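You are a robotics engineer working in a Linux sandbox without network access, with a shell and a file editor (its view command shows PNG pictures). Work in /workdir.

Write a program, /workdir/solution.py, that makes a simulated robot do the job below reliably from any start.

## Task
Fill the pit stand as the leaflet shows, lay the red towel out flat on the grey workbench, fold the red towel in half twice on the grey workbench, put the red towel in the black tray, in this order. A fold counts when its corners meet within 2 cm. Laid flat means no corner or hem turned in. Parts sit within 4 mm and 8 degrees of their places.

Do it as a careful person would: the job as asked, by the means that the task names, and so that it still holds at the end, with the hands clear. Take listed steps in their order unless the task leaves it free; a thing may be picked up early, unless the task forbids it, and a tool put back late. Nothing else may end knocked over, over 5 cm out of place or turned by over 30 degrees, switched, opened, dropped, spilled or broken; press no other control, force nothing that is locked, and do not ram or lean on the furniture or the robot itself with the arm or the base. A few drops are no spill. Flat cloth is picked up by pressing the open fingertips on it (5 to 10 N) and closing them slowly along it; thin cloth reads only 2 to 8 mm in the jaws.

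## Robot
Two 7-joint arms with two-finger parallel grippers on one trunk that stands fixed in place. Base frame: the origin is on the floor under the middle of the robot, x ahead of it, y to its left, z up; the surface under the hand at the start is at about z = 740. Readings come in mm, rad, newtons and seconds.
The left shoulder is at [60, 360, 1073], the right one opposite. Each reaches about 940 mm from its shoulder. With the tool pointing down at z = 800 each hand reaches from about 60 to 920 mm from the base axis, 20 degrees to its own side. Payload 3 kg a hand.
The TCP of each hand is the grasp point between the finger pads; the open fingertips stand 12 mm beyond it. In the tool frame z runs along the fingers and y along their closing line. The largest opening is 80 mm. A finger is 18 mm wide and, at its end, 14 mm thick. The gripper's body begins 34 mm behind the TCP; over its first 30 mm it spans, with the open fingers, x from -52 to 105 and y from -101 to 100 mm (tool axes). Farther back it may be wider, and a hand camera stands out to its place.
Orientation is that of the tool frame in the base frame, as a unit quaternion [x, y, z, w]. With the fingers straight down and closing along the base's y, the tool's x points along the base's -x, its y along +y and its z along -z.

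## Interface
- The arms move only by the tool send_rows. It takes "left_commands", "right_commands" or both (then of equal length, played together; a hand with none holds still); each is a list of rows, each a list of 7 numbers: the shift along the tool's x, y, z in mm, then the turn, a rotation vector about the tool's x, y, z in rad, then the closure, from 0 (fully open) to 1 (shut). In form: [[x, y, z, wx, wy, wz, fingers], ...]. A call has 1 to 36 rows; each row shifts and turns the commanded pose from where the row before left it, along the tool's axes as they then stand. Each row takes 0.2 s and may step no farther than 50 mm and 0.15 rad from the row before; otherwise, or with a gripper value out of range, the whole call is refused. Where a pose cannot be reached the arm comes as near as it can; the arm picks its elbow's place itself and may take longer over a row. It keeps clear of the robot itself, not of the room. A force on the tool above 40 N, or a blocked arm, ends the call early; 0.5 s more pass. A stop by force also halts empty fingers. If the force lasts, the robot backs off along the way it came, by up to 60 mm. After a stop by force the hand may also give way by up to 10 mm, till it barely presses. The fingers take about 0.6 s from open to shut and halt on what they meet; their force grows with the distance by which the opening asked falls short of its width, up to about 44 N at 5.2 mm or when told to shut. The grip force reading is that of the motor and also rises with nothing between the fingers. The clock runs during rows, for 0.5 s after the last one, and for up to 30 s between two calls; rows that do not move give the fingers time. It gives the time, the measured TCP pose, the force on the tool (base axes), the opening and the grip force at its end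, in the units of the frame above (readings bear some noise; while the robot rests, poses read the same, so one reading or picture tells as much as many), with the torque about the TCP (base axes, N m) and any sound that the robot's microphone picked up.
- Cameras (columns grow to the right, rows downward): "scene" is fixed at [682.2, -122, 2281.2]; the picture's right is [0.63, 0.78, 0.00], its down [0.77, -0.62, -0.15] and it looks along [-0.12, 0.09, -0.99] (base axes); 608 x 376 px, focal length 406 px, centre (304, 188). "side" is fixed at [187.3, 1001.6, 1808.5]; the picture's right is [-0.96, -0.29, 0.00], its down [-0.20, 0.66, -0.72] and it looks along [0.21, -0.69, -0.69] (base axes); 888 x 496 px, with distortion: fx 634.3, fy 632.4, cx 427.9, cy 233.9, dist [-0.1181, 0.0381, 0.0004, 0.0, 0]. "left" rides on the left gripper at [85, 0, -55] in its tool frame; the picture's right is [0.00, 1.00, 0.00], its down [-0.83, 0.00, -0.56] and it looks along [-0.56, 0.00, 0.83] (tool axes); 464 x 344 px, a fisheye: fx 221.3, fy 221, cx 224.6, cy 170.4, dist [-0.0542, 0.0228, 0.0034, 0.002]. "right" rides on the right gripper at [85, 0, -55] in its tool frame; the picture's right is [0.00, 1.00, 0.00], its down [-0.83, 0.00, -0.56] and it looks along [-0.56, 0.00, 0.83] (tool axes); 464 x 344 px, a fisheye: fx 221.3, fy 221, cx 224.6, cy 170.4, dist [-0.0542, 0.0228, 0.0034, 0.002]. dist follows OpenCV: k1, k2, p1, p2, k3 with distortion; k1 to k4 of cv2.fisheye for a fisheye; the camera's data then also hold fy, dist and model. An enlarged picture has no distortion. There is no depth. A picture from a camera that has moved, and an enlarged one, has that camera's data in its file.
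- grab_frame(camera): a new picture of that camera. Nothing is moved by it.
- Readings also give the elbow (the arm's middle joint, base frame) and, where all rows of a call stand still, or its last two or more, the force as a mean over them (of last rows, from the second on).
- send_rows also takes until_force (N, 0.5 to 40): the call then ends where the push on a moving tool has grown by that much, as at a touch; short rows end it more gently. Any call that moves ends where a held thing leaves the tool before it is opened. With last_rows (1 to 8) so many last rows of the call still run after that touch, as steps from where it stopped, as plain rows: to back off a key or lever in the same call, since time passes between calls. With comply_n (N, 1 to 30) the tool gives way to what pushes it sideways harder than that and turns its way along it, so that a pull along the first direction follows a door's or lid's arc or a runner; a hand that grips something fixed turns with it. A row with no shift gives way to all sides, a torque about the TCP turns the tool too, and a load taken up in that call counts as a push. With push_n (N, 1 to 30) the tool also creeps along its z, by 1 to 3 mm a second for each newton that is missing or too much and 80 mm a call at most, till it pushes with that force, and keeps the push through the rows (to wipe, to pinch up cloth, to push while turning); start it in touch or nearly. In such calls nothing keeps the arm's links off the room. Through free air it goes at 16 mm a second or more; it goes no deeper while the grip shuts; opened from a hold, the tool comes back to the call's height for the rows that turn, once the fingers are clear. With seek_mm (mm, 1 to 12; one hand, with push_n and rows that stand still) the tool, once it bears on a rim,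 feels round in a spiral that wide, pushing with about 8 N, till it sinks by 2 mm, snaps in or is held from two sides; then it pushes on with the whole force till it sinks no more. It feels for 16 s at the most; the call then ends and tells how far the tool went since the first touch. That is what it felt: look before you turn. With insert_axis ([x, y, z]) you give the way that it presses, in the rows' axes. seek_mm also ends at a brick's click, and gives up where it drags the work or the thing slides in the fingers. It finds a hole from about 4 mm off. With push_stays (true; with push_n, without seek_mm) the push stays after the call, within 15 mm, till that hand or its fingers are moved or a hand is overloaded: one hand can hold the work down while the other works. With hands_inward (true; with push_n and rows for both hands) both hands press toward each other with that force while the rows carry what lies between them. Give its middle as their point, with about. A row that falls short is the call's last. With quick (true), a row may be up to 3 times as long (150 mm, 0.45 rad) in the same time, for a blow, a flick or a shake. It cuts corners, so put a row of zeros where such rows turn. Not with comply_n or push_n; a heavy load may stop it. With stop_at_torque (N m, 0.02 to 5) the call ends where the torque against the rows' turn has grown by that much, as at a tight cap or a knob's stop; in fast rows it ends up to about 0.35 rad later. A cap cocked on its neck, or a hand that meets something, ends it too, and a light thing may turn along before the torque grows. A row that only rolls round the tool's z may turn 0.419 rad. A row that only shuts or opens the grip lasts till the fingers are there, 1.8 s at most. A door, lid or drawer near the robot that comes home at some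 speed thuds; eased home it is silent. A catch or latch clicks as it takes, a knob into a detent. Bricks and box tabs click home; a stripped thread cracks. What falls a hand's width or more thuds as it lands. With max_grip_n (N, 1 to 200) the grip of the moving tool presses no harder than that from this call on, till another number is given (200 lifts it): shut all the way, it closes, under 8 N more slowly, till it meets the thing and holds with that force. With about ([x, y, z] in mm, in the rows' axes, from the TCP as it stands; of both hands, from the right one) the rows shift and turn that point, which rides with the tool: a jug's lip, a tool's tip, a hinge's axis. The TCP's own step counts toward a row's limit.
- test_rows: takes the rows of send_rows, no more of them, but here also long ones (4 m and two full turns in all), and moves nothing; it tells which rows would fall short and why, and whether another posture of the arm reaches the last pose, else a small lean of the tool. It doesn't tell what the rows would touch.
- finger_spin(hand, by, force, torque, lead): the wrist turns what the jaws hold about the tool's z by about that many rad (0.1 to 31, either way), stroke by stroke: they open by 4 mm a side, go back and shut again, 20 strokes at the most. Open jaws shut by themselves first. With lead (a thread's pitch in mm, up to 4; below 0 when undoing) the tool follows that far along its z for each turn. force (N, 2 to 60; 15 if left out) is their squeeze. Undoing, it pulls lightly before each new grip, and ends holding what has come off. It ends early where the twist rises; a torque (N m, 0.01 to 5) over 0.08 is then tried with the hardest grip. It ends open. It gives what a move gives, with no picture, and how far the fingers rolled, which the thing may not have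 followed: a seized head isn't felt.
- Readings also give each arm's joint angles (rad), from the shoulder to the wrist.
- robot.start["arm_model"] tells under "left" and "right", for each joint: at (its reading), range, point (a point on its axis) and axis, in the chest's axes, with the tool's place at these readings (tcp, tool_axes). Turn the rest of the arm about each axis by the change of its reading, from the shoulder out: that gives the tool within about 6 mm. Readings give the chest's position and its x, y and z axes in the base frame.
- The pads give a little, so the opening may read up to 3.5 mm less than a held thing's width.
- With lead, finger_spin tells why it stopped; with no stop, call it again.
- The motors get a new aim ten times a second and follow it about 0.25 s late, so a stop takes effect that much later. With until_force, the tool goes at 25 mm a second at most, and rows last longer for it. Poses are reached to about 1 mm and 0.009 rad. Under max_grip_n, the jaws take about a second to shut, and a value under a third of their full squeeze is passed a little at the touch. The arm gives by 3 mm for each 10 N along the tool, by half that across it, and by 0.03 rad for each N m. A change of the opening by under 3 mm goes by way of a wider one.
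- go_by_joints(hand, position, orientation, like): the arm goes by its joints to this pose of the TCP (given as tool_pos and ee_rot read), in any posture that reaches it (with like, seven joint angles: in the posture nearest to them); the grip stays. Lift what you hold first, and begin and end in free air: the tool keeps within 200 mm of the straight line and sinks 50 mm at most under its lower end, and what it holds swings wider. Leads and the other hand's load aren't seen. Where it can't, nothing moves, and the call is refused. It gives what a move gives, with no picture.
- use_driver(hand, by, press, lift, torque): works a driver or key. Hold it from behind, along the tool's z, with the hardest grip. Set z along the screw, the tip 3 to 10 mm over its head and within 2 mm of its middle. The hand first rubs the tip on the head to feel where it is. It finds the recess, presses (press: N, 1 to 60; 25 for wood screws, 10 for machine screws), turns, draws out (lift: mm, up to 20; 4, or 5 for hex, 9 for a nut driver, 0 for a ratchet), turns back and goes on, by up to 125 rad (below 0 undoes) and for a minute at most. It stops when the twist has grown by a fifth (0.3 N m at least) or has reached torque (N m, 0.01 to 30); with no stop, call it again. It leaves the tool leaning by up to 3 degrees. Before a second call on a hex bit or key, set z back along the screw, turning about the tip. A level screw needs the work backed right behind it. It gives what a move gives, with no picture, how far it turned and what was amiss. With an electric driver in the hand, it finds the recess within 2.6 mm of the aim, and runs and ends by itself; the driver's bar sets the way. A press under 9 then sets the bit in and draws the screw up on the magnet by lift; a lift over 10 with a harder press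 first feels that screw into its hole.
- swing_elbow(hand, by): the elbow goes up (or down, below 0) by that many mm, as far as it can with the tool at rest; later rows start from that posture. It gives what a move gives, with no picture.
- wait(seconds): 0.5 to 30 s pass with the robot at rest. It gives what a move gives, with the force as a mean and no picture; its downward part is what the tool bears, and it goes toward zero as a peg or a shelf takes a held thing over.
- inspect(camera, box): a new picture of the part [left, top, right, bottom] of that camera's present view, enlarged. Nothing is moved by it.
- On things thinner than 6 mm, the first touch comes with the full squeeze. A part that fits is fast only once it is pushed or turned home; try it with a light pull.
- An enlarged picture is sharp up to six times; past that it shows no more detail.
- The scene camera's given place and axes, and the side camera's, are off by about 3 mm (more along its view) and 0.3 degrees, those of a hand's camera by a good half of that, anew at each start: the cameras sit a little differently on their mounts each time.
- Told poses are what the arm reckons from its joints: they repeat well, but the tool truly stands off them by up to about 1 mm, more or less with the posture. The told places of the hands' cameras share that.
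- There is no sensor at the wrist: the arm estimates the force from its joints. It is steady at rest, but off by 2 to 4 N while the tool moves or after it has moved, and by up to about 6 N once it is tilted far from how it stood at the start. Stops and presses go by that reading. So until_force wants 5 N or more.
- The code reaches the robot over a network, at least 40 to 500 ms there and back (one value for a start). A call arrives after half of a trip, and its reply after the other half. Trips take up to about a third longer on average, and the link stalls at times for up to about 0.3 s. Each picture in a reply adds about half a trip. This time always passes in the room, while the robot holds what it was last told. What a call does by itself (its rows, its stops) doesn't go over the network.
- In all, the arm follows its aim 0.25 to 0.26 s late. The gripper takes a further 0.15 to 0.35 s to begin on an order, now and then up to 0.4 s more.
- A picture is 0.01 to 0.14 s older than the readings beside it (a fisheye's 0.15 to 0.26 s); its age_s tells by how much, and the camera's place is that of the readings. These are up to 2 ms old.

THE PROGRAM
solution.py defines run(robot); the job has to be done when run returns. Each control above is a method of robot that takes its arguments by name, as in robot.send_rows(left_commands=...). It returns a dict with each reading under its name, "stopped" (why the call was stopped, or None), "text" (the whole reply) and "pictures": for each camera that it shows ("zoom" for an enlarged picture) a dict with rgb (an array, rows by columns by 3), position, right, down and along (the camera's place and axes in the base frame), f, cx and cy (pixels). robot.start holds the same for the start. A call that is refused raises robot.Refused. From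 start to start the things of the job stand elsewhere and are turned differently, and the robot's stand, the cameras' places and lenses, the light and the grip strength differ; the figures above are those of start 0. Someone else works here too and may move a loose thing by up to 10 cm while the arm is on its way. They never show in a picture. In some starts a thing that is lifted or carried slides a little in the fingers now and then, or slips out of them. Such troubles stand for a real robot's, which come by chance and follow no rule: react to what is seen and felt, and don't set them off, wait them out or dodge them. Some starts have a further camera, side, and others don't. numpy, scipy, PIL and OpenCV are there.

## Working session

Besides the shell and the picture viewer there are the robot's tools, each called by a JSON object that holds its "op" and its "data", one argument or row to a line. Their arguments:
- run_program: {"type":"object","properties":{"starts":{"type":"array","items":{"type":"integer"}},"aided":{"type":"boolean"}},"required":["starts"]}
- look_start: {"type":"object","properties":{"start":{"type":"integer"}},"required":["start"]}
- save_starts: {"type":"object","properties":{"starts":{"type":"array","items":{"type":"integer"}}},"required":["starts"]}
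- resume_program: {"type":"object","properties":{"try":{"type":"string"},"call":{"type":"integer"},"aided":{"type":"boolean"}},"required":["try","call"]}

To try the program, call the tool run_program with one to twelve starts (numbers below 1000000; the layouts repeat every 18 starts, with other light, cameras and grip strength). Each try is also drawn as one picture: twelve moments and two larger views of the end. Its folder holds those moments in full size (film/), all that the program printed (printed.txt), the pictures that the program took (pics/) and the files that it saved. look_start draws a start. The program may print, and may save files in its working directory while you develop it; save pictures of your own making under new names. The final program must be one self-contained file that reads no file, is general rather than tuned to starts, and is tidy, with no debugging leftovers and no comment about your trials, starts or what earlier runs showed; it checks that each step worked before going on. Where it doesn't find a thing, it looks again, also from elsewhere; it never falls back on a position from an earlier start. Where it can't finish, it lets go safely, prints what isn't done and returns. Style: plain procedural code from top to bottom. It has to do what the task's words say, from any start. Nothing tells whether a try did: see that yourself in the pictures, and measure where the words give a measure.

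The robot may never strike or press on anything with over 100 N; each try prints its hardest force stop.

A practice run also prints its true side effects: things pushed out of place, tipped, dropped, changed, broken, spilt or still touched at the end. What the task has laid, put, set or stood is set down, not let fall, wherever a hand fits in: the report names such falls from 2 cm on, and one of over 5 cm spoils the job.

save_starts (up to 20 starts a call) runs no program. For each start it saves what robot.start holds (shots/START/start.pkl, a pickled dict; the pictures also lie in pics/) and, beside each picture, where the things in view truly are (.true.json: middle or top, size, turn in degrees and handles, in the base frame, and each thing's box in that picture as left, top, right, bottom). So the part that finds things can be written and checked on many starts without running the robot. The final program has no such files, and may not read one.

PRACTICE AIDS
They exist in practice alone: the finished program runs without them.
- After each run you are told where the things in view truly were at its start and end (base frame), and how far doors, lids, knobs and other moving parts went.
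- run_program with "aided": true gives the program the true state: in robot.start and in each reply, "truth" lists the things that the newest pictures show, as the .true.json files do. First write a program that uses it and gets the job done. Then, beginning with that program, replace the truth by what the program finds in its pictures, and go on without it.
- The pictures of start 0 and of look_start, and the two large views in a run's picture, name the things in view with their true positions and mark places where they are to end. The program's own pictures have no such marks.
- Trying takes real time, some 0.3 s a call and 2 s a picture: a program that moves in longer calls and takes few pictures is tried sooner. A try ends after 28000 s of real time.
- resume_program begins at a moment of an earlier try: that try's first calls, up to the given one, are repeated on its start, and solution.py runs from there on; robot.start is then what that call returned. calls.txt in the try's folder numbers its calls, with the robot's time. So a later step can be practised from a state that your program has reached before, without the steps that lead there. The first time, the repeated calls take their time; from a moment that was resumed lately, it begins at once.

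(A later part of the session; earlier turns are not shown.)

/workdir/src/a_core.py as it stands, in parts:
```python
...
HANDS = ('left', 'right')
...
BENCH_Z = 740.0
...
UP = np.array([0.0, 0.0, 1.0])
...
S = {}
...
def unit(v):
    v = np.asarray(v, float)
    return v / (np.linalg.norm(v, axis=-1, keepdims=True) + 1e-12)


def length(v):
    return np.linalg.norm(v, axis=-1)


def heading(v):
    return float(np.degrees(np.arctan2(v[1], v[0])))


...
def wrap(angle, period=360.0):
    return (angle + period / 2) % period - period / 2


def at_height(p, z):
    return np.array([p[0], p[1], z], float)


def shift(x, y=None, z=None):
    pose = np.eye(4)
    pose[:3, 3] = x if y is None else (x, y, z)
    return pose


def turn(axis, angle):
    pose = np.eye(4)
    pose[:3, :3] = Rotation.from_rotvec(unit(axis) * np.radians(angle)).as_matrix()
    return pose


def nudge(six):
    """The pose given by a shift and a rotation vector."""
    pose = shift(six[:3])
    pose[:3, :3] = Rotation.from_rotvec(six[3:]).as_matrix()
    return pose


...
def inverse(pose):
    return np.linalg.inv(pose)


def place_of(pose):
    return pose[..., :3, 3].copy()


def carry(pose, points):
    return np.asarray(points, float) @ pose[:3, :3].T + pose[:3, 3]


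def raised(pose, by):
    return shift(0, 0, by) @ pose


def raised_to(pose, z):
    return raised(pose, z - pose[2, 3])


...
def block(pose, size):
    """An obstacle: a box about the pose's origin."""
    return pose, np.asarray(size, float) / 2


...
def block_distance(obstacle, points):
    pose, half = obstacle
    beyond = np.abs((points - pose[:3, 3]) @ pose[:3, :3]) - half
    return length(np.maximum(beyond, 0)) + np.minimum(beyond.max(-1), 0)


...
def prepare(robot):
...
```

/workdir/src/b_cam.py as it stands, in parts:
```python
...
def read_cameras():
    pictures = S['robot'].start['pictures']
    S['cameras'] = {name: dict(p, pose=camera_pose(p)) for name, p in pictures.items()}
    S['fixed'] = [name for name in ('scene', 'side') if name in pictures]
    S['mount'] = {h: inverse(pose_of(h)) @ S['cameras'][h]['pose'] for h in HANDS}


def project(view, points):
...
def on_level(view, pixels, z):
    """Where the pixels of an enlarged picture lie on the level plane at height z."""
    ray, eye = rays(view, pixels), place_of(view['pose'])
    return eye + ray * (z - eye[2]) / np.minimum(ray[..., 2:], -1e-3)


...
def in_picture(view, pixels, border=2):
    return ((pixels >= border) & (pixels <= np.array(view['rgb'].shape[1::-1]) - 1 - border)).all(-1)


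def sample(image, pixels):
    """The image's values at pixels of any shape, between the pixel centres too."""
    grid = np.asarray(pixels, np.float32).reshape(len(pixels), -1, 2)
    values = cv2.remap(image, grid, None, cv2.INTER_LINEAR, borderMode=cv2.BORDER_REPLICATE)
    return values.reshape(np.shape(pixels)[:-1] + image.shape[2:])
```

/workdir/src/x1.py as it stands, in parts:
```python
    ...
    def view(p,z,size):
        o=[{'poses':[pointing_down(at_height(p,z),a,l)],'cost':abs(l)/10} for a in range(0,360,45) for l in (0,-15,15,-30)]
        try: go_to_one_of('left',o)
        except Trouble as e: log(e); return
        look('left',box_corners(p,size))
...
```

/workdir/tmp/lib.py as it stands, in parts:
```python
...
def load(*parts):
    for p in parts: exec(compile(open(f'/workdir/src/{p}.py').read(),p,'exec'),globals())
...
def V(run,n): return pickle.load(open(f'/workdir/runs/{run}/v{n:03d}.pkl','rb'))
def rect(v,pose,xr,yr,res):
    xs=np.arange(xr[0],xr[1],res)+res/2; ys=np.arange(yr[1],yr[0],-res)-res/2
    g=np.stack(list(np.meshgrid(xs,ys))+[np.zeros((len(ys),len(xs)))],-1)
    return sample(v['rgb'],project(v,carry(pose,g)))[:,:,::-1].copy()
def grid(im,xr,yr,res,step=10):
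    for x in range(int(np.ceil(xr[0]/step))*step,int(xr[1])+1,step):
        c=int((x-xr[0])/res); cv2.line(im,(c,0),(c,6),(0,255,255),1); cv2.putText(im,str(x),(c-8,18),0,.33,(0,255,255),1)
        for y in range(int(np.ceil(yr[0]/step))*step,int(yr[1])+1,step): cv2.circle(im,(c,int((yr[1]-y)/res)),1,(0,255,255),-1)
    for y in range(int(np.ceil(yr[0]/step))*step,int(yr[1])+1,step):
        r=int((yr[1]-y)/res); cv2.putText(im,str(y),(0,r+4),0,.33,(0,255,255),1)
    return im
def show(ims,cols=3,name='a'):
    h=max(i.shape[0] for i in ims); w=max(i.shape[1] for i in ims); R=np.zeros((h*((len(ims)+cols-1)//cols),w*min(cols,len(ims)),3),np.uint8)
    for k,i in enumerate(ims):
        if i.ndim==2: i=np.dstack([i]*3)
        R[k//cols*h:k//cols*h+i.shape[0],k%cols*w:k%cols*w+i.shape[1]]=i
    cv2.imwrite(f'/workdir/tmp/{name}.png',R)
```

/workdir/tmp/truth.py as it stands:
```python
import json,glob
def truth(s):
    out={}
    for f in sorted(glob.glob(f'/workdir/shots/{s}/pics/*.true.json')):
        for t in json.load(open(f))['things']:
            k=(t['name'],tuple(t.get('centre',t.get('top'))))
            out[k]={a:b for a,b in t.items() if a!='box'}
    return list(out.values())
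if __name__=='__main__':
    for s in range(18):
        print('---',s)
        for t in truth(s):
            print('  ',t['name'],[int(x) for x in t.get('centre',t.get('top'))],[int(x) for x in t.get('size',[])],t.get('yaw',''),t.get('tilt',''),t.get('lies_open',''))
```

```bash
cd /workdir && cat > src/c_fit.py <<'E'
# ---------------------------------------------------------------- colours

# Hue, its tolerance, least and most saturation, least and most brightness against the bench's.
COLOURS = {
    'red': (2, 11, .45, 2, .2, 9), 'orange': (24, 9, .6, 2, .3, 9), 'wood': (33, 7, .28, .62, .5, 9),
    'yellow': (47, 8, .55, 2, .3, 9), 'green': (139, 20, .33, 2, .2, 9), 'teal': (180, 16, .5, 2, .2, 9),
    'blue': (222, 18, .5, 2, .05, 9), 'purple': (282, 24, .35, 2, .2, 9), 'pink': (334, 15, .33, 2, .4, 9),
    'black': (0, 999, -1, .4, -1, .62), 'silver': (0, 999, -1, .25, .85, 9), 'pale': (0, 999, -1, .28, .6, 9)}


def greyish(rgb):
    pixels = rgb[::4, ::4].reshape(-1, 3).astype(float)
    return pixels[(pixels.min(1) > 0.75 * pixels.max(1)) & (pixels.min(1) > 50)]


def balanced(view):
    """The picture with the bench's grey as 1."""
    grey = greyish(view['rgb'])
    if len(grey) < view['rgb'].size / 200:
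        grey = greyish(S['cameras'][view['camera']]['rgb'])
    return (view['rgb'] / np.median(grey, 0)).astype(np.float32)


def coloured(image, colour):
    """How surely, from 0 to 1, each pixel of a balanced picture has the colour."""
    hue, saturation, value = cv2.split(cv2.cvtColor(image, cv2.COLOR_RGB2HSV))
    middle, tolerance, dullest, fullest, darkest, brightest = COLOURS[colour]
    margins = [(tolerance - np.abs(wrap(hue - middle))) / 5, (saturation - dullest) / .15,
               (fullest - saturation) / .15, (value - darkest) / .2, (brightest - value) / .25]
    return (np.clip(np.min(margins, 0) + 0.5, 0, 1) * (value > 0)).astype(np.float32)


def patches(mask):
    """The pixels of each connected patch of the mask, the largest first."""
    labels, _ = ndimage.label(ndimage.binary_opening(mask))
    found = [np.argwhere(labels[box] == k + 1)[:, ::-1] + (box[1].start, box[0].start)
             for k, box in enumerate(ndimage.find_objects(labels))]
    return sorted(found, key=len, reverse=True)


def slopes(image, blur):
    """The relative change of each colour from pixel to pixel: to the right, and downward."""
    smooth = cv2.GaussianBlur(image, (0, 0), blur)
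    light = cv2.GaussianBlur(image.mean(2), (0, 0), 8)[..., None] + 0.4
    return [cv2.Sobel(smooth, -1, *order, scale=1 / 8) / light for order in ((1, 0), (0, 1))]


# ---------------------------------------------------------------- shapes

def ring(radius, z, sides=24):
    angles = np.arange(sides) * 2 * np.pi / sides
    return np.column_stack([radius * np.cos(angles), radius * np.sin(angles), np.full(sides, z)])


def turned(*profile, sides=24):
    return np.vstack([ring(radius, z, sides) for radius, z in profile])


def slab(width, depth, corner, *heights):
    points = carry(turn(UP, 11.25), turned(*[(corner, z) for z in heights], sides=16))
    return points + np.sign(points) * (width / 2 - corner, depth / 2 - corner, 0)


def on_leaflet(left, right, low, high):
    return carry(turn([1, 0, 0], LEAFLET_SLOPE), [(x, y, 2) for x in (left, right) for y in (low, high)])


# A shape is a list of convex pieces, stacked along z from the middle of the thing's foot. A piece has
# the thing's 'own' colour, is 'pale', or is a flat 'mark' of which only the rim shows.
STAND_HEIGHT = 22.0
BOARD_HEIGHT = 6.0
LEAFLET_SLOPE = 62.0
SHAPES = {
    'tube': [('pale', turned((11.7, 0), (12.5, 1), (12.5, 24))), ('own', turned((12.6, 24), (12.6, 46))),
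             ('pale', turned((12.5, 46), (12.5, 49), (7.3, 57))), ('own', turned((7.3, 57), (7.3, 67))),
             ('own', turned((2.8, 67), (1.4, 78)))],
    'battery': [('own', slab(18, 33, 2, 0, 19)), ('pale', slab(18.2, 33.2, 2, 19, 35)),
                ('own', np.vstack([slab(18, 33, 2, 35, 57), slab(16.5, 31.5, 1.5, 58)]))],
    'driver': [('pale', turned((4.5, 0), (4.5, 11))), ('pale', turned((3.5, 11), (3.5, 34))),
               ('own', turned((6.3, 34), (9.5, 38), (9.5, 90), (8, 92), sides=6))],
    'stand': [('own', slab(210, 104, 4, 0, STAND_HEIGHT))],
    'board': [('own', slab(240, 180, 7, 0, BOARD_HEIGHT))],
    'tray': [('own', slab(220, 210, 18, 0, 30))],
    'leaflet': [('mark', on_leaflet(-210, 210, 0, 297)), ('own', on_leaflet(76, 196, 30, 86)),
                ('own', on_leaflet(-58, 58, 25, 62)), ('own', on_leaflet(-195, -80, 150, 190))]}
RIMS = {'tube': ring(13.2, 0), 'battery': slab(19.5, 34.5, .5, 0), 'driver': ring(5.15, 0)}


def hull_of(pixels):
    """The corners of the pixels' convex hull, as indices, and the outward normals of its sides."""
    order = cv2.convexHull(pixels.astype(np.float32), returnPoints=False)[:, 0]
    along = unit(np.roll(pixels[order], -1, 0) - pixels[order])
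    return order, along[:, ::-1] * (1, -1)


def covered(pixels, corners, margin):
    order, normals = hull_of(corners)
    return (pixels @ normals.T - (corners[order] * normals).sum(1)).max(-1) < margin


def far_to_near(view, shape, pose):
    eye = carry(inverse(pose), place_of(view['pose']))
    return sorted(shape, key=lambda piece: -abs(piece[1][:, 2].mean() - eye[2]) * (piece[0] != 'mark'))


def outline(view, shape, pose, spacing=1.5):
    """Points on the edges that the shape shows in this pose, and their normals in the picture."""
    points, normals = np.zeros((0, 3)), np.zeros((0, 2))
    for paint, corners in far_to_near(view, shape, pose):
        corners = carry(pose, corners)
        pixels = project(view, corners)
        order, outward = hull_of(pixels)
        loop = corners[[*order, order[0]]]
        run = np.concatenate([[0], np.cumsum(length(np.diff(pixels[[*order, order[0]]], axis=0)))])
        stops = np.arange(1e-3, run[-1], spacing * pixels_per_mm(view, loop[0]))
        shown = ~covered(project(view, points), pixels, 0.3) | (paint == 'mark')
        points = np.vstack([points[shown], np.column_stack([np.interp(stops, run, c) for c in loop.T])])
        normals = np.vstack([normals[shown], outward[np.searchsorted(run, stops) - 1]])
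    return points, normals


def pixels_per_mm(view, point):
    return view['f'] / max((point - place_of(view['pose'])) @ view['pose'][:3, 2], 30.0)


def middle_of(shape):
    corners = np.vstack([corners for _, corners in shape])
    return (corners.min(0) + corners.max(0)) / 2


# ---------------------------------------------------------------- finding a shape in a picture

def features(view, colour, point, grain):
    """The view at so many mm a pixel, with maps of the colour, of paleness and of the edges' directions."""
    scale = min(1 / (grain * pixels_per_mm(view, point)), 1.0)
    image = cv2.resize(balanced(view), None, fx=scale, fy=scale, interpolation=cv2.INTER_AREA)
    across, down = slopes(image, 0.9)
    twice = np.dstack([(across ** 2 - down ** 2).sum(2), 2 * (across * down).sum(2)])
    edges = twice / (length(twice)[..., None] + 0.05 ** 2)
    return dict(view, f=view['f'] * scale, cx=view['cx'] * scale, cy=view['cy'] * scale,
                maps=np.dstack([coloured(image, colour), coloured(image, 'pale'), edges]).astype(np.float32))


def template(view, shape, pose):
    """Weights for the feature maps that add up to 1 where the shape stands in this pose, and their corner."""
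    points, normals = outline(view, shape, pose)
    pixels = project(view, points)
    corner = np.floor(pixels.min(0)).astype(int) - 5
    paints = np.zeros(np.ceil(pixels.max(0) - corner + 6).astype(int)[::-1], np.uint8)
    for paint, corners in far_to_near(view, shape, pose):
        if paint != 'mark':
            hull = cv2.convexHull(((project(view, carry(pose, corners)) - corner) * 16).astype(np.int32))
            cv2.fillConvexPoly(paints, hull, 1 if paint == 'own' else 2, shift=4)
    own, pale = paints == 1, paints == 2
    around = ndimage.binary_dilation(own, iterations=4) & ~own
    weights = np.dstack([0.45 * own / max(own.sum(), 1) - 0.25 * around / max(around.sum(), 1),
                         0.15 * pale / max(pale.sum(), 1), 0 * own, 0 * own]).astype(np.float32)
    twice = np.column_stack([normals[:, 0] ** 2 - normals[:, 1] ** 2, 2 * normals.prod(1)])
    np.add.at(weights[..., 2:], tuple(np.round(pixels - corner).astype(int).T[::-1]), 0.6 * twice / len(twice))
    return weights, corner


def slide_to_match(view, shape, pose, reach):
    """Slides the pose level, by up to the reach, to where the shape matches best; gives score and pose."""
    middle = carry(pose, middle_of(shape))
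    if (carry(inverse(view['pose']), middle)[2]) < 60:
        return -1.0, pose
    weights, corner = template(view, shape, pose)
    span = int(reach * pixels_per_mm(view, middle)) + 1
    window = cv2.warpAffine(view['maps'], np.column_stack([np.eye(2), span - corner]),
                            (weights.shape[1] + 2 * span, weights.shape[0] + 2 * span), flags=cv2.INTER_NEAREST)
    _, score, _, best = cv2.minMaxLoc(cv2.matchTemplate(window, weights, cv2.TM_CCORR))
    return score, shift(on_level(view, project(view, middle) + best - span, middle[2]) - middle) @ pose


def search(view, shape, rests, around, reach, floor=lambda place: BENCH_Z):
    """The best score and pose for the shape near a place, in a view with feature maps.

    A rest is a pose in which the shape lies on the plane z = 0, and the headings to try it in.
    """
    def settled(pose, rest):
        return raised_to(pose, floor(carry(pose, middle_of(shape))) + rest[2, 3])

    tries = []
    for rest, headings in rests:
        rest = shift(carry(rest, middle_of(shape)) * (-1, -1, 0)) @ rest
        for angle in headings:
            pose = settled(shift(around) @ turn(UP, angle) @ rest, rest)
            tries.append((*slide_to_match(view, shape, pose, reach), rest))
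    tries.sort(key=lambda entry: -entry[0])
    return max((slide_to_match(view, shape, settled(pose, rest), 10) for _, pose, rest in tries[:8]),
               key=lambda entry: entry[0])


def refine(view, shape, pose, slack, spread=3.0, axes=np.eye(4), screens=()):
    """Fits the shape's edges to the picture; gives the pose and the share of them that is there.

    The slack tells how freely the pose may shift along and turn about the axes.
    Screens are convex things in front of the shape.
    """
    across, down = slopes(balanced(view), 1.0)
    finest = max(1.2 / pixels_per_mm(view, place_of(pose)), 0.3)
    for width in np.geomspace(max(spread, finest), finest, 6):
        points, normals = outline(view, shape, pose)
        shown = in_picture(view, project(view, points), 4)
        for screen in screens:
            shown &= ~covered(project(view, points), project(view, screen), 1.5 * pixels_per_mm(view, screen[0]))
        if shown.sum() < 12:
            return pose, 0.0
        points, normals = points[shown], normals[shown]
        pivot = shift(points.mean(0) - place_of(axes)) @ axes
        pixels, blur = project(view, points), width * pixels_per_mm(view, points.mean(0))
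        offsets = np.linspace(-3, 3, 61) * blur
        line = pixels[:, None] + offsets[:, None] * normals[:, None]
        edge = length(sample(across, line) * normals[:, :1, None] + sample(down, line) * normals[:, 1:, None]) ** 2
        effect = np.column_stack([((project(view, carry(pivot @ nudge(step / 100) @ inverse(pivot), points))
                                    - pixels) * normals).sum(1) * 100 for step in np.diag(slack)])
        amount = np.zeros(6)
        for _ in range(8):
            near = edge * np.exp(-0.5 * ((offsets - (effect @ amount)[:, None]) / blur) ** 2) + 1e-12
            weight = near.max(1) / (near.max(1) + 0.03 ** 2)
            amount = np.linalg.solve(effect.T * weight @ effect + 4 * blur ** 2 * np.eye(6),
                                     effect.T * weight @ (near @ offsets / near.sum(1)))
        pose = pivot @ nudge(amount * slack) @ inverse(pivot) @ pose
    return pose, float(weight.mean())


E
cat >> tmp/lib.py <<'E'
load('c_fit')
RUNS=['014_start18']+[os.path.basename(r) for r in sorted(glob.glob('/workdir/runs/015*'))]
class Rb: Refused=KeyError
def begin(run):
    r=Rb(); r.start=pickle.load(open(f'/workdir/runs/{run}/start.pkl','rb')); prepare(r); read_cameras(); return truth(int(run.split('start')[1])%18)
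def draw(im,v,shape,pose,col=(0,255,255),k=1):
    for u in project(v,outline(v,shape,pose)[0]): cv2.circle(im,tuple((((u+.5)*k-.5)*16).astype(int)),6,col,-1,cv2.LINE_AA,4)
    return im
def bgr(v,k=1): return cv2.resize(v['rgb'][:,:,::-1],None,fx=k,fy=k,interpolation=cv2.INTER_AREA if k<1 else cv2.INTER_CUBIC)
E
cat > tmp/m4.py <<'E'
exec(open('/workdir/tmp/lib.py').read())
ims=[]
for r in ('014_start18','015_start32','015_start33','015_start21'):
    T=begin(r); v=V(r,1); t=[t for t in T if 'leaflet' in t['name']][0]
    P=shift(at_height(t['centre'],740))@turn(UP,t['yaw'])@shift(0,-96.5,0)@turn([1,0,0],62)
    ims.append(grid(rect(v,P,(-230,230),(-20,320),.8),(-230,230),(-20,320),.8,40))
show(ims,2)
E
python3 tmp/m4.py
```

```text
Traceback (most recent call last):
  File "/workdir/tmp/m4.py", line 4, in <module>
    T=begin(r); v=V(r,1); t=[t for t in T if 'leaflet' in t['name']][0]
                            ~~~~~~~~~~~~~~~~~~~~~~~~~~~~~~~~~~~~~~~~^^^
IndexError: list index out of range
```

View /workdir/tmp/a.png

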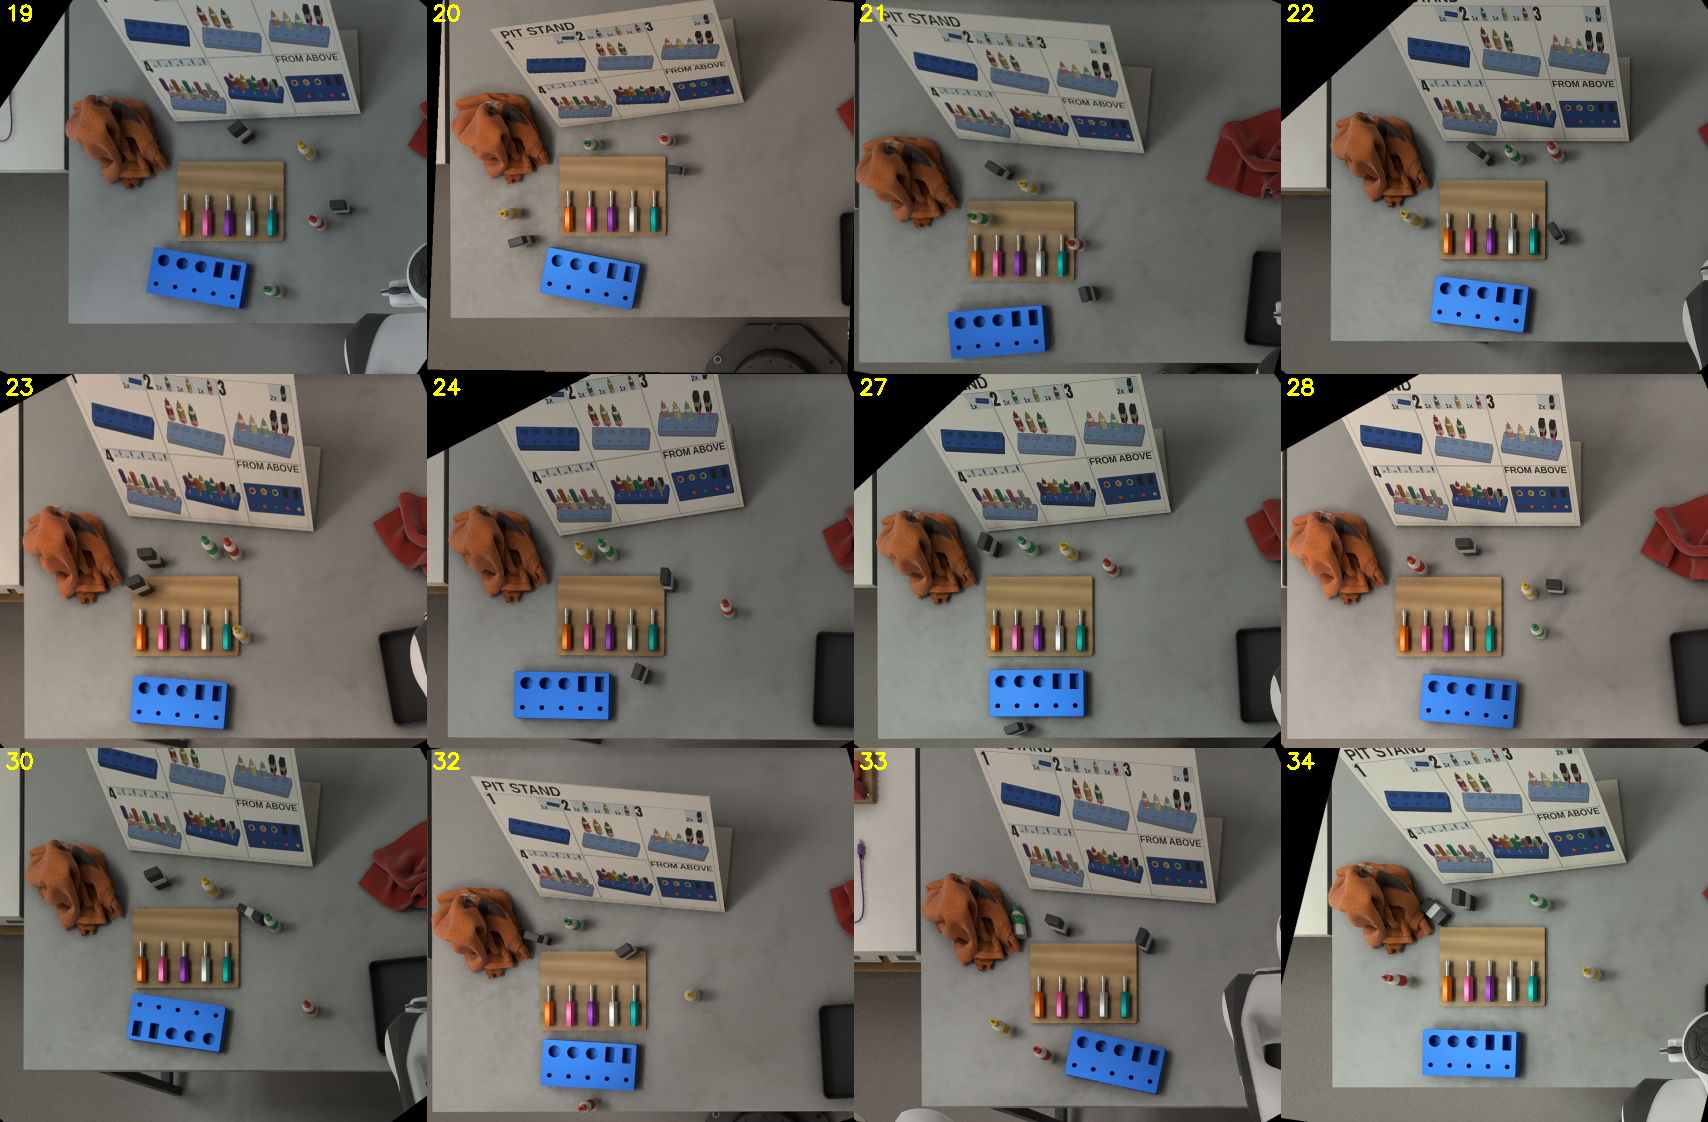

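```bash
cd /workdir && echo "if os.path.exists('/workdir/tmp/a.png'): os.remove('/workdir/tmp/a.png')" >> tmp/lib.py && sed -i "s/,'015_start33','015_start21'/,'015_start24'/; s/show(ims,2)/show(ims,3)/" tmp/m4.py && python3 tmp/m4.py
```

```text
Traceback (most recent call last):
  File "/workdir/tmp/m4.py", line 4, in <module>
    T=begin(r); v=V(r,1); t=[t for t in T if 'leaflet' in t['name']][0]
                            ~~~~~~~~~~~~~~~~~~~~~~~~~~~~~~~~~~~~~~~~^^^
IndexError: list index out of range
```

View /workdir/tmp/a.png

```text
The path /workdir/tmp/a.png does not exist. Please provide a valid path.
```

```bash
cd /workdir && sed -i "s/t=\[t for t in T if 'leaflet'/t=[t for t in T+S['robot'].start['truth'] if 'leaflet'/" tmp/m4.py && python3 tmp/m4.py
```

```text
(no output)
```

View /workdir/tmp/a.png

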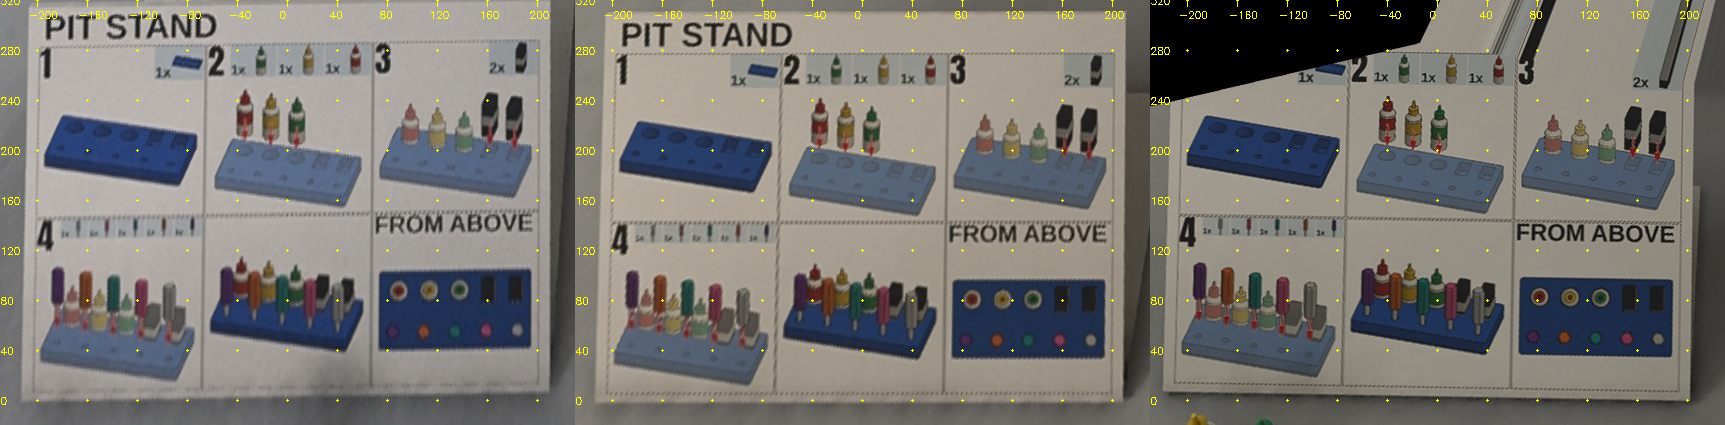

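```bash
cd /workdir && python3 - <<'E'
s=open('src/c_fit.py').read()
s=s.replace('''def on_leaflet(left, right, low, high):
    return carry(turn([1, 0, 0], LEAFLET_SLOPE), [(x, y, 2) for x in (left, right) for y in (low, high)])
''','''def on_leaflet(*corners):
    return carry(turn([1, 0, 0], LEAFLET_SLOPE), [(x, y, 0) for x, y in corners])
''').replace("LEAFLET_SLOPE = 62.0","LEAFLET_SLOPE = 58.0")
a=s.index("    'leaflet': ["); b=s.index("RIMS =")
s=s[:a]+'''    'leaflet': [('mark', on_leaflet((-210, 0), (210, 0), (210, 311), (-210, 311))),
                ('own', on_leaflet((72, 35), (194, 35), (194, 97), (72, 97))),
                ('own', on_leaflet((-62, 51), (48, 35), (59, 62), (-56, 72))),
                ('own', on_leaflet((-195, 183), (-85, 168), (-73, 207), (-180, 223)))]}
'''+s[b:]
open('src/c_fit.py','w').write(s)
E
cat > src/d_scene.py <<'E'
# ---------------------------------------------------------------- what is where

# The parts in the order of the leaflet's steps, each with its hole as seen from above.
LEAFLET = [('red', 'tube', -77.3, 27), ('yellow', 'tube', -35.4, 27), ('green', 'tube', 6.5, 27),
           ('black', 'battery', 46.2, 27), ('black', 'battery', 84.2, 27),
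           ('purple', 'driver', -85.6, -27), ('orange', 'driver', -42.8, -27), ('teal', 'driver', 0, -27),
           ('pink', 'driver', 42.8, -27), ('silver', 'driver', 85.6, -27)]
HOLE_DEPTH = 18.0
SIZES = {'tube': (25, 25, 78), 'battery': (18, 33, 58), 'driver': (19, 16.5, 92), 'stand': (210, 104, STAND_HEIGHT),
         'board': (240, 180, BOARD_HEIGHT), 'tray': (220, 210, 30)}
ON_BACK, ON_SIDE = turn([1, 0, 0], 90), turn([0, 1, 0], 90)
RESTS = {'tube': [(np.eye(4), [0]), (raised(ON_BACK, 12.5), range(0, 360, 10))],
         'battery': [(np.eye(4), range(0, 180, 10)), (raised(ON_BACK, 16.5), range(0, 360, 10)),
                     (raised(ON_SIDE, 9), range(0, 360, 10))],
         'driver': [(raised(ON_BACK, 8.25), range(0, 360, 6))],
         'stand': [(np.eye(4), range(0, 360, 4))], 'board': [(np.eye(4), range(0, 180, 4))],
         'tray': [(np.eye(4), range(0, 180, 4))], 'leaflet': [(np.eye(4), range(-150, -28, 4))]}
ON_THE_LEVEL = np.array([10, 10, 0, 0, 0, .3])
BENCH_AREA = (230, -720), (1100, 720)


def hole_of(part):
    """The pose of the part's hole in the stand, at its rim."""
    return S['poses']['stand'] @ part['hole']


def stand_shape():
    return SHAPES['stand'] + [('mark', carry(p['hole'], RIMS[p['kind']])) for p in S['parts'] if not p['seated']]


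def centre_of(part):
    return carry(S['poses'][part['name']], middle_of(SHAPES[part['kind']]))


def solid_of(kind, pose):
    return carry(pose, np.vstack([corners for _, corners in SHAPES[kind]]))


def note(name, kind, pose):
    """Keeps where a thing is, also as an obstacle."""
    S['poses'][name] = pose
    S['obstacles'][name] = block(pose @ shift(middle_of(SHAPES[kind])), SIZES[kind])
    if kind == 'stand':
        for part in S['parts']:
            if part['seated']:
                note(part['name'], part['kind'], raised(hole_of(part), -HOLE_DEPTH))


def forget(name):
    S['poses'].pop(name, None)
    S['obstacles'].pop(name, None)


def floor_at(place):
    """The height of what a loose part rests on at this place."""
    for name, height in (('stand', STAND_HEIGHT), ('board', BOARD_HEIGHT), ('tray', 4.0)):
        if name in S['obstacles'] and block_distance(S['obstacles'][name], at_height(place, BENCH_Z + 3)) < 0:
            return BENCH_Z + height
    return BENCH_Z


def blank(view, points):
    """Rules out what lies within the points' outline in a view with feature maps."""
    cv2.fillConvexPoly(view['maps'], cv2.convexHull(np.round(project(view, points)).astype(np.int32)), (0, 0, 0, 0))


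def likely_places(view, size, height, count, background=1.0):
    """The places where a patch of about this size stands out most by the colour sought."""
    blur = size / 4 * pixels_per_mm(view, on_level(view, np.array(view['maps'].shape[1::-1]) / 2, BENCH_Z))
    own = view['maps'][..., 0].copy()
    relief = cv2.GaussianBlur(own, (0, 0), blur) - background * cv2.GaussianBlur(own, (0, 0), 2.5 * blur)
    peaks = np.argwhere((relief == ndimage.maximum_filter(relief, int(6 * blur))) & (relief > 0.04))
    peaks = peaks[np.argsort(-relief[tuple(peaks.T)])[:count]]
    return list(on_level(view, peaks[:, ::-1], BENCH_Z + height))


def find_large(view, kind, colour, screens=()):
    """The pose of the stand, the board, the tray or the leaflet in the view, or None."""
    shape = stand_shape() if kind == 'stand' else SHAPES[kind]
    maps = features(view, colour, on_level(view, np.array(view['rgb'].shape[1::-1]) / 2, BENCH_Z), 3.0)
    if kind == 'leaflet' and 'stand' in S['poses']:
        blank(maps, solid_of('stand', S['poses']['stand']))
    found = [search(maps, shape, RESTS[kind], place, 200 if kind == 'leaflet' else 90)
             for place in likely_places(maps, 150, middle_of(shape)[2], 2, 0.5)]
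    score, pose = max(found, key=lambda entry: entry[0], default=(0, None))
    S['score'] = score
    return refine(view, shape, pose, ON_THE_LEVEL, 4.0, screens=screens)[0] if score > 0.4 else None


def part_maps(view, part):
    """The view with feature maps for the part, and without what else is known to be there."""
    maps = features(view, part['colour'], on_level(view, np.array(view['rgb'].shape[1::-1]) / 2, BENCH_Z + 30), 1.1)
    if view['camera'] not in HANDS:
        blank(maps, solid_of('leaflet', S['poses']['leaflet'] @ shift(0, 12, 12)))
    for other in S['parts']:
        if other is not part and other['colour'] == part['colour'] and other['name'] in S['poses']:
            blank(maps, solid_of(other['kind'], S['poses'][other['name']]))
    return maps


def find_part(view, part, places=(), reach=25.0):
    """The pose of a loose part near one of the places, or anywhere in the view; None if it is not there."""
    shape, maps = SHAPES[part['kind']], part_maps(view, part)
    found = [search(maps, shape, RESTS[part['kind']], place, reach, floor_at)
             for place in places or likely_places(maps, 30, 25, 5)]
    score, pose = max(found, key=lambda entry: entry[0], default=(0, None))
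    S['score'] = sorted([round(f[0], 2) for f in found])[::-1][:3]
    return refine(view, shape, pose, ON_THE_LEVEL)[0] if score > 0.4 else None


def list_parts():
    S['poses'] = {}
    S['parts'] = [{'name': f'{colour} {kind} for hole {number}', 'colour': colour, 'kind': kind, 'seated': False,
                   'hole': shift(x, y, STAND_HEIGHT)} for number, (colour, kind, x, y) in enumerate(LEAFLET, 1)]


E
echo "load('d_scene')" >> tmp/lib.py
cat > tmp/s1.py <<'E'
exec(open('/workdir/tmp/lib.py').read())
ims=[]
def nearest(T,kind,col,p):
    c=[t for t in T if kind in t['name'] and (col in t['name'] or kind=='battery')]
    return min(c,key=lambda t:length(t['centre']-p))
for r in RUNS[int(sys.argv[1]):int(sys.argv[2])]:
    T=begin(r); v=V(r,1); list_parts(); im=bgr(v); o=r[-2:]; t0=time.time()
    for kind,col in (('stand','blue'),('board','wood'),('leaflet','blue')):
        p=find_large(v,kind,col); o+=' %s %.2f'%(kind[:2],S['score'])
        if p is None: continue
        draw(im,v,stand_shape() if kind=='stand' else SHAPES[kind],p)
        if kind=='leaflet': S['poses'][kind]=p
        else: note(kind,kind,p)
        if kind=='stand': t=nearest(T,'pit stand','',place_of(p)); o+='(%.0f,%.1f)'%(length((t['centre']-place_of(p))[:2]),wrap(heading(p[:3,0])-t['yaw']))
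    for part in S['parts']:
        p=find_part(v,part); o+=' |%s %s'%(part['colour'][:3],' '.join('%d'%(100*x) for x in S['score'][:2]))
        if p is None: continue
        note(part['name'],part['kind'],p); draw(im,v,SHAPES[part['kind']],p)
        o+=' e%.0f'%length(nearest(T,part['kind'],part['colour'],centre_of(part))['centre']-centre_of(part))
    print(o,'%.0fs'%(time.time()-t0),flush=True); ims.append(im[:,100:850])
show(ims[:2],2)
E
python3 tmp/s1.py 0 2
```

```text
18 st 0.93(2,0.8) bo 0.72 le 0.58 |red 84 50 e1 |yel 66 e2 |gre 74 e2 |bla 86 83 e1 |bla 83 53 e3 |pur 87 e3 |ora 91 91 e2 |tea 93 e1 |pin 86 e2 |sil 74 62 e2 14s
19 st 0.94(10,0.3) bo 0.73 le 0.66 |red 79 47 e9 |yel 77 e11 |gre 78 e9 |bla 93 89 e9 |bla 89 89 e10 |pur 91 e10 |ora 93 93 e11 |tea 94 e10 |pin 95 e10 |sil 84 61 e10 15s
```

View /workdir/tmp/a.png

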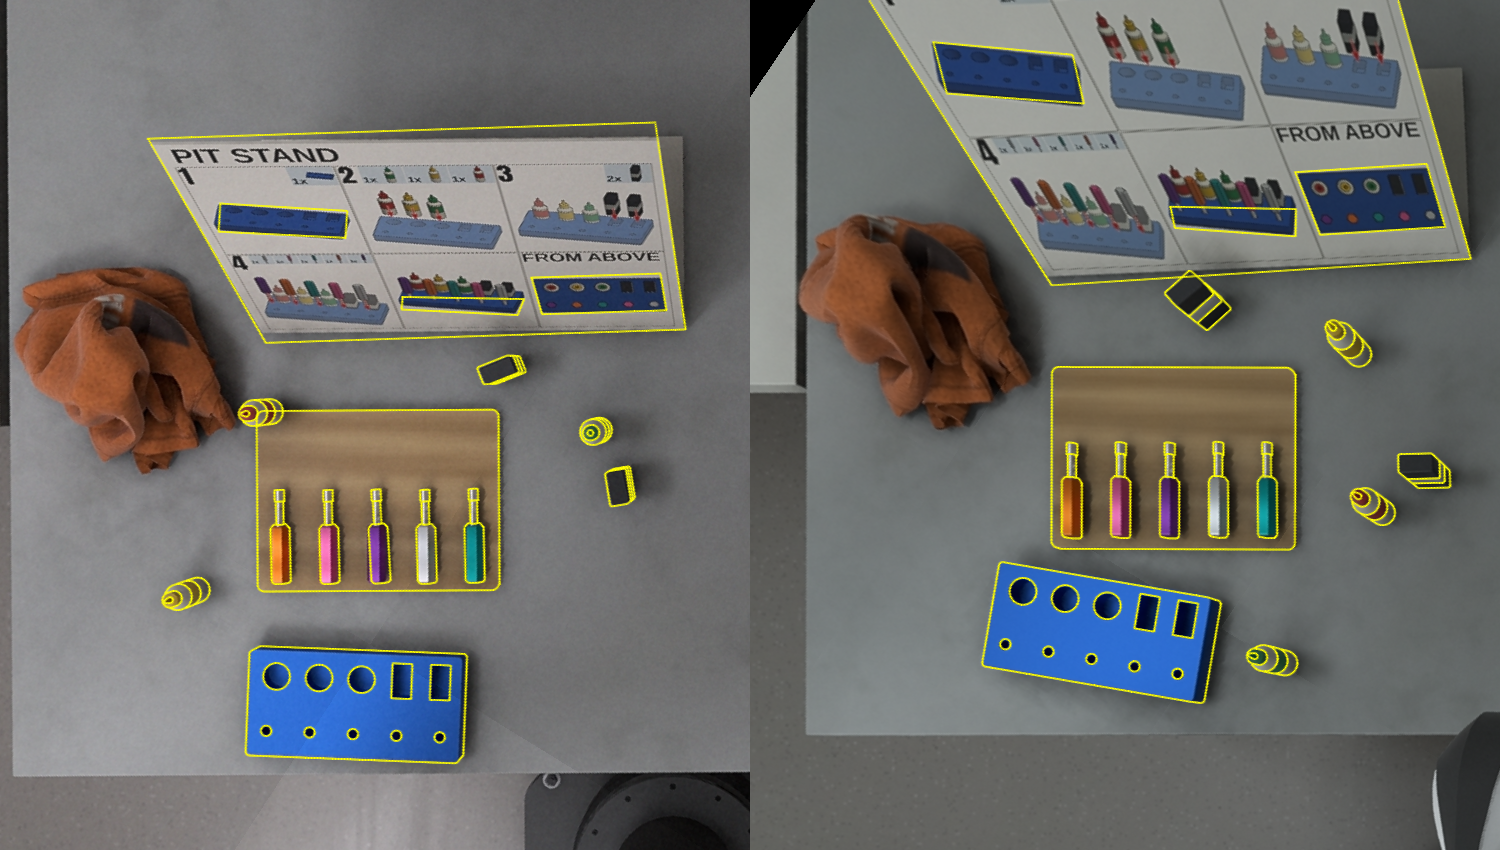

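```bash
cd /workdir && sed -i 's/LEAFLET_SLOPE = 58.0/LEAFLET_SLOPE = 60.0/; s/(210, 311), (-210, 311)/(210, 305), (-210, 305)/; s/(72, 35), (194, 35), (194, 97), (72, 97)/(72, 34), (194, 34), (194, 95), (72, 95)/; s/(-195, 183), (-85, 168), (-73, 207), (-180, 223)/(-195, 179), (-85, 164), (-73, 203), (-180, 219)/; s/(-62, 51), (48, 35), (59, 62), (-56, 72)/(-62, 49), (48, 33), (57, 62), (-55, 72)/' src/c_fit.py && export OMP_NUM_THREADS=1 && (python3 tmp/s1.py 0 7 > tmp/o1 & python3 tmp/s1.py 7 13 > tmp/o2; wait; cat tmp/o1 tmp/o2)
cat > tmp/s2.py <<'E'
exec(open('/workdir/tmp/lib.py').read())
ims=[];out=[]
for r in RUNS[int(sys.argv[1]):int(sys.argv[2])]:
    T=begin(r); list_parts(); o=r[-2:]; t0=time.time()
    b=[t for t in T if t['name']=='grey workbench'][0]['top']; note('board','board',shift(b[0]-140,b[1]+250,740)@turn(UP,90))
    seq=[t for t in S['robot'].start['truth'] if any(k in t['name'] for k in ('tube','battery','silver')) or t['name']=='pit stand']
    for n,t in enumerate(seq,2):
        v=V(r,n); c=np.array(t['centre'])
        if t['name']=='pit stand':
            p=find_large(v,'stand','blue'); o+=' st %.2f %s %.1f'%(S['score'],(place_of(p)-c)[:2].round(1),wrap(heading(p[:3,0])-t['yaw'])); d=(place_of(p)-c)*[1,1,0]; out.append((r,n,'stand',p)); continue
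        part=[p for p in S['parts'] if p['kind'] in t['name'] and (p['colour'] in t['name'] or p['kind']=='battery')][0]
        p=find_part(v,part,[c+[8,-8,0]]); o+=' |%s %d'%(part['colour'][:3],100*S['score'][0])
        if p is None: continue
        out.append((r,n,part['kind'],p))
        o+=' e%.1f'%length(carry(p,middle_of(SHAPES[part['kind']]))-c)
        if part['kind']=='battery': o+=' a%.1f'%(wrap(heading(p[:3,0])-t['yaw'],180) if not t['tilt'] else heading(p[:3,2]))
    print(o,'%.0fs'%(time.time()-t0),flush=True)
pickle.dump(out,open('tmp/fits%s.pkl'%sys.argv[1],'wb'))
E
(python3 tmp/s2.py 0 7 > tmp/o1 & python3 tmp/s2.py 7 13 > tmp/o2; wait; cat tmp/o1 tmp/o2)
```

```text
18 st 0.93(2,0.8) bo 0.72 le 0.80 |red 84 50 e1 |yel 66 e2 |gre 74 e2 |bla 86 83 e1 |bla 83 53 e3 |pur 87 e3 |ora 91 91 e2 |tea 93 e1 |pin 86 e2 |sil 74 62 e2 14s
19 st 0.94(10,0.3) bo 0.73 le 0.67 |red 79 47 e9 |yel 77 e11 |gre 78 e9 |bla 93 89 e9 |bla 89 89 e10 |pur 91 e10 |ora 93 93 e11 |tea 94 e10 |pin 95 e10 |sil 84 66 e10 14s
20 st 0.92(6,0.3) bo 0.71 le 0.77 |red 77 47 e7 |yel 74 e6 |gre 69 e7 |bla 70 50 e8 |bla 57 50 e486 |pur 85 e6 |ora 88 87 e6 |tea 90 e6 |pin 85 83 e6 |sil 73 64 e6 13s
21 st 0.92(2,0.4) bo 0.66 le 0.81 |red 83 46 e4 |yel 78 78 e4 |gre 68 e4 |bla 82 76 e3 |bla 76 47 e3 |pur 92 e3 |ora 90 59 e2 |tea 92 e3 |pin 92 92 e2 |sil 60 60 e519 13s
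22 st 0.92(3,0.3) bo 0.74 le 0.71 |red 88 42 e4 |yel 81 80 e4 |gre 83 e5 |bla 85 84 e2 |bla 84 84 e3 |pur 91 e4 |ora 91 71 e4 |tea 94 e4 |pin 88 e4 |sil 77 68 e3 13s
23 st 0.90(5,0.6) bo 0.67 le 0.70 |red 86 85 e6 |yel 84 e5 |gre 78 77 e6 |bla 94 94 e7 |bla 82 55 e7 |pur 89 e6 |ora 88 59 e6 |tea 94 e5 |pin 85 e6 |sil 79 66 e5 13s
24 st 0.93(11,-0.1) bo 0.74 le 0.67 |red 90 47 e8 |yel 82 e8 |gre 88 87 e8 |bla 88 84 e8 |bla 84 45 e9 |pur 87 e9 |ora 95 93 e10 |tea 96 e8 |pin 91 e9 |sil 72 59 e341 13s
27 st 0.91(6,0.2) bo 0.74 le 0.63 |red 87 47 e5 |yel 86 e6 |gre 85 e6 |bla 91 69 e8 |bla 69 50 e7 |pur 89 e6 |ora 88 74 e7 |tea 96 e6 |pin 84 e6 |sil 67 57 e505 14s
28 st 0.92(5,0.1) bo 0.77 le 0.71 |red 90 89 e5 |yel 83 e4 |gre 85 e4 |bla 96 92 e3 |bla 92 47 e2 |pur 90 55 e5 |ora 89 80 e5 |tea 95 94 e4 |pin 85 e5 |sil 61 60 e427 14s
30 st 0.91(8,-0.2) bo 0.75 le 0.67 |red 82 46 e9 |yel 80 e10 |gre 81 e10 |bla 91 84 e10 |bla 84 84 e10 |pur 90 e10 |ora 92 59 e10 |tea 95 e10 |pin 91 e10 |sil 82 67 e9 13s
32 st 0.92(3,0.6) bo 0.65 le 0.77 |red 75 46 e2 |yel 64 e2 |gre 74 e3 |bla 60 56 e32 |bla 48 48 e32 |pur 86 52 e3 |ora 86 84 e3 |tea 92 91 e3 |pin 84 83 e3 |sil 76 64 e3 13s
33 st 0.89(13,-0.3) bo 0.75 le 0.72 |red 78 38 e12 |yel 79 79 e12 |gre 88 e15 |bla 95 95 e17 |bla 92 91 e15 |pur 92 46 e13 |ora 88 57 e13 |tea 95 e13 |pin 85 e13 |sil 77 71 e14 14s
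34 st 0.93(4,0.5) bo 0.71 le 0.66 |red 83 83 e6 |yel 74 e3 |gre 81 80 e3 |bla 89 89 e3 |bla 76 54 e5 |pur 92 e4 |ora 91 90 e4 |tea 96 95 e4 |pin 84 81 e4 |sil 60 60 e492 13s
18 st 0.93 [0.7 0.9] 0.4 |red 95 e7.5 |yel 85 e1.4 |gre 94 e2.1 |bla 100 e3.1 a0.2 |bla 97 e2.6 a1.3 |sil 79 e2.5 2s
19 st 0.88 [0.1 3.5] 0.2 |red 92 e1.0 |yel 92 e0.9 |gre 87 e1.8 |bla 100 e1.7 a-0.3 |bla 95 e2.4 a0.7 |sil 78 e2.3 2s
20 st 0.86 [-0.4 -1.7] -0.1 |red 86 e3.0 |yel 82 e3.1 |gre 85 e3.9 |bla 87 e2.2 a0.4 |bla 89 e2.2 a-0.6 |sil 73 e3.5 2s
21 st 0.88 [-0.4 -0.9] 0.2 |red 96 e1.0 |yel 96 e0.7 |gre 90 e1.0 |bla 97 e0.8 a-0.1 |bla 97 e0.6 a0.1 |sil 77 e0.6 2s
22 st 0.85 [2.5 1.8] -0.3 |red 85 e2.3 |yel 74 e2.8 |gre 83 e2.1 |bla 81 e2.7 a1.7 |bla 75 e2.5 a-1.7 |sil 72 e4.0 2s
23 st 0.89 [0.  1.6] 0.8 |red 96 e1.9 |yel 95 e1.6 |gre 92 e1.5 |bla 92 e2.0 a1.7 |bla 94 e1.6 a0.0 |sil 76 e2.0 2s
24 st 0.88 [-3.   0.5] 0.5 |red 93 e3.3 |yel 85 e2.9 |gre 85 e2.5 |bla 89 e1.9 a0.8 |bla 84 e2.2 a0.1 |sil 76 e2.4 2sTraceback (most recent call last):
  File "/workdir/tmp/s2.py", line 1, in <module>
    exec(open('/workdir/tmp/lib.py').read())
    ~~~~^^^^^^^^^^^^^^^^^^^^^^^^^^^^^^^^^^^^
  File "<string>", line 35, in <module>
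FileNotFoundError: [Errno 2] No such file or directory: '/workdir/tmp/a.png'
```

```bash
cd /workdir && sed -i "s#^if os.path.exists('/workdir/tmp/a.png').*#os.system('rm -f /workdir/tmp/a.png')#" tmp/lib.py && python3 tmp/s2.py 7 13 && python3 - <<'E'
exec(open('/workdir/tmp/lib.py').read())
ims=[]
for r in ('015_start20','015_start32','015_start27'):
    T=begin(r); v=V(r,1); b=balanced(v)
    for t in T:
        if 'battery' in t['name']:
            u=project(v,t['centre']).astype(int); c=b[max(u[1]-50,0):u[1]+50,u[0]-50:u[0]+50]; ims.append(cv2.resize((c*128).clip(0,255).astype(np.uint8)[:,:,::-1],None,fx=2.5,fy=2.5))
            u=project(v,np.add(t['centre'],[0,0,29])).astype(int); print(b[u[1],u[0]],np.median(c))
show(ims,6)
E
```

```text
27 st 0.86 [1.5 0.4] -0.1 |red 93 e0.9 |yel 92 e0.3 |gre 83 e0.5 |bla 89 e1.2 a0.6 |bla 92 e0.8 a-0.7 |sil 82 e1.7 2s
28 st 0.91 [-0.9 -0.2] -0.1 |red 88 e1.7 |yel 93 e1.5 |gre 88 e1.0 |bla 97 e0.7 a-0.4 |bla 91 e0.7 a-1.0 |sil 76 e1.3 2s
30 st 0.82 [-1.9  0.5] -0.2 |red 83 e2.4 |yel 85 e1.6 |gre 83 e2.4 |bla 90 e1.4 a0.4 |bla 87 e3.0 a-115.6 |sil 76 e1.4 2s
32 st 0.88 [0.7 1.9] 0.5 |red 91 e1.7 |yel 95 e1.0 |gre 90 e2.1 |bla 92 e1.6 a1.8 |bla 101 e1.4 a-0.0 |sil 76 e1.9 2s
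33 st 0.82 [-2.1  1.5] 0.4 |red 87 e2.8 |yel 82 e3.3 |gre 44 e3.4 |bla 96 e0.6 a0.3 |bla 91 e2.0 a-0.7 |sil 74 e1.8 2s
34 st 0.85 [0.2 2.1] 0.3 |red 79 e1.0 |yel 82 e0.9 |gre 79 e0.5 |bla 87 e1.0 a-131.5 |bla 77 e1.9 a0.9 |sil 76 e2.2 2s
[0.79 0.8  0.81] 1.1636363
[0.53 0.54 0.56] 0.9607843
[0.61 0.62 0.65] 1.0183486
[0.66 0.68 0.69] 0.70642203
[0.7  0.72 0.75] 0.90909094
[0.49 0.5  0.52] 0.78070176
```

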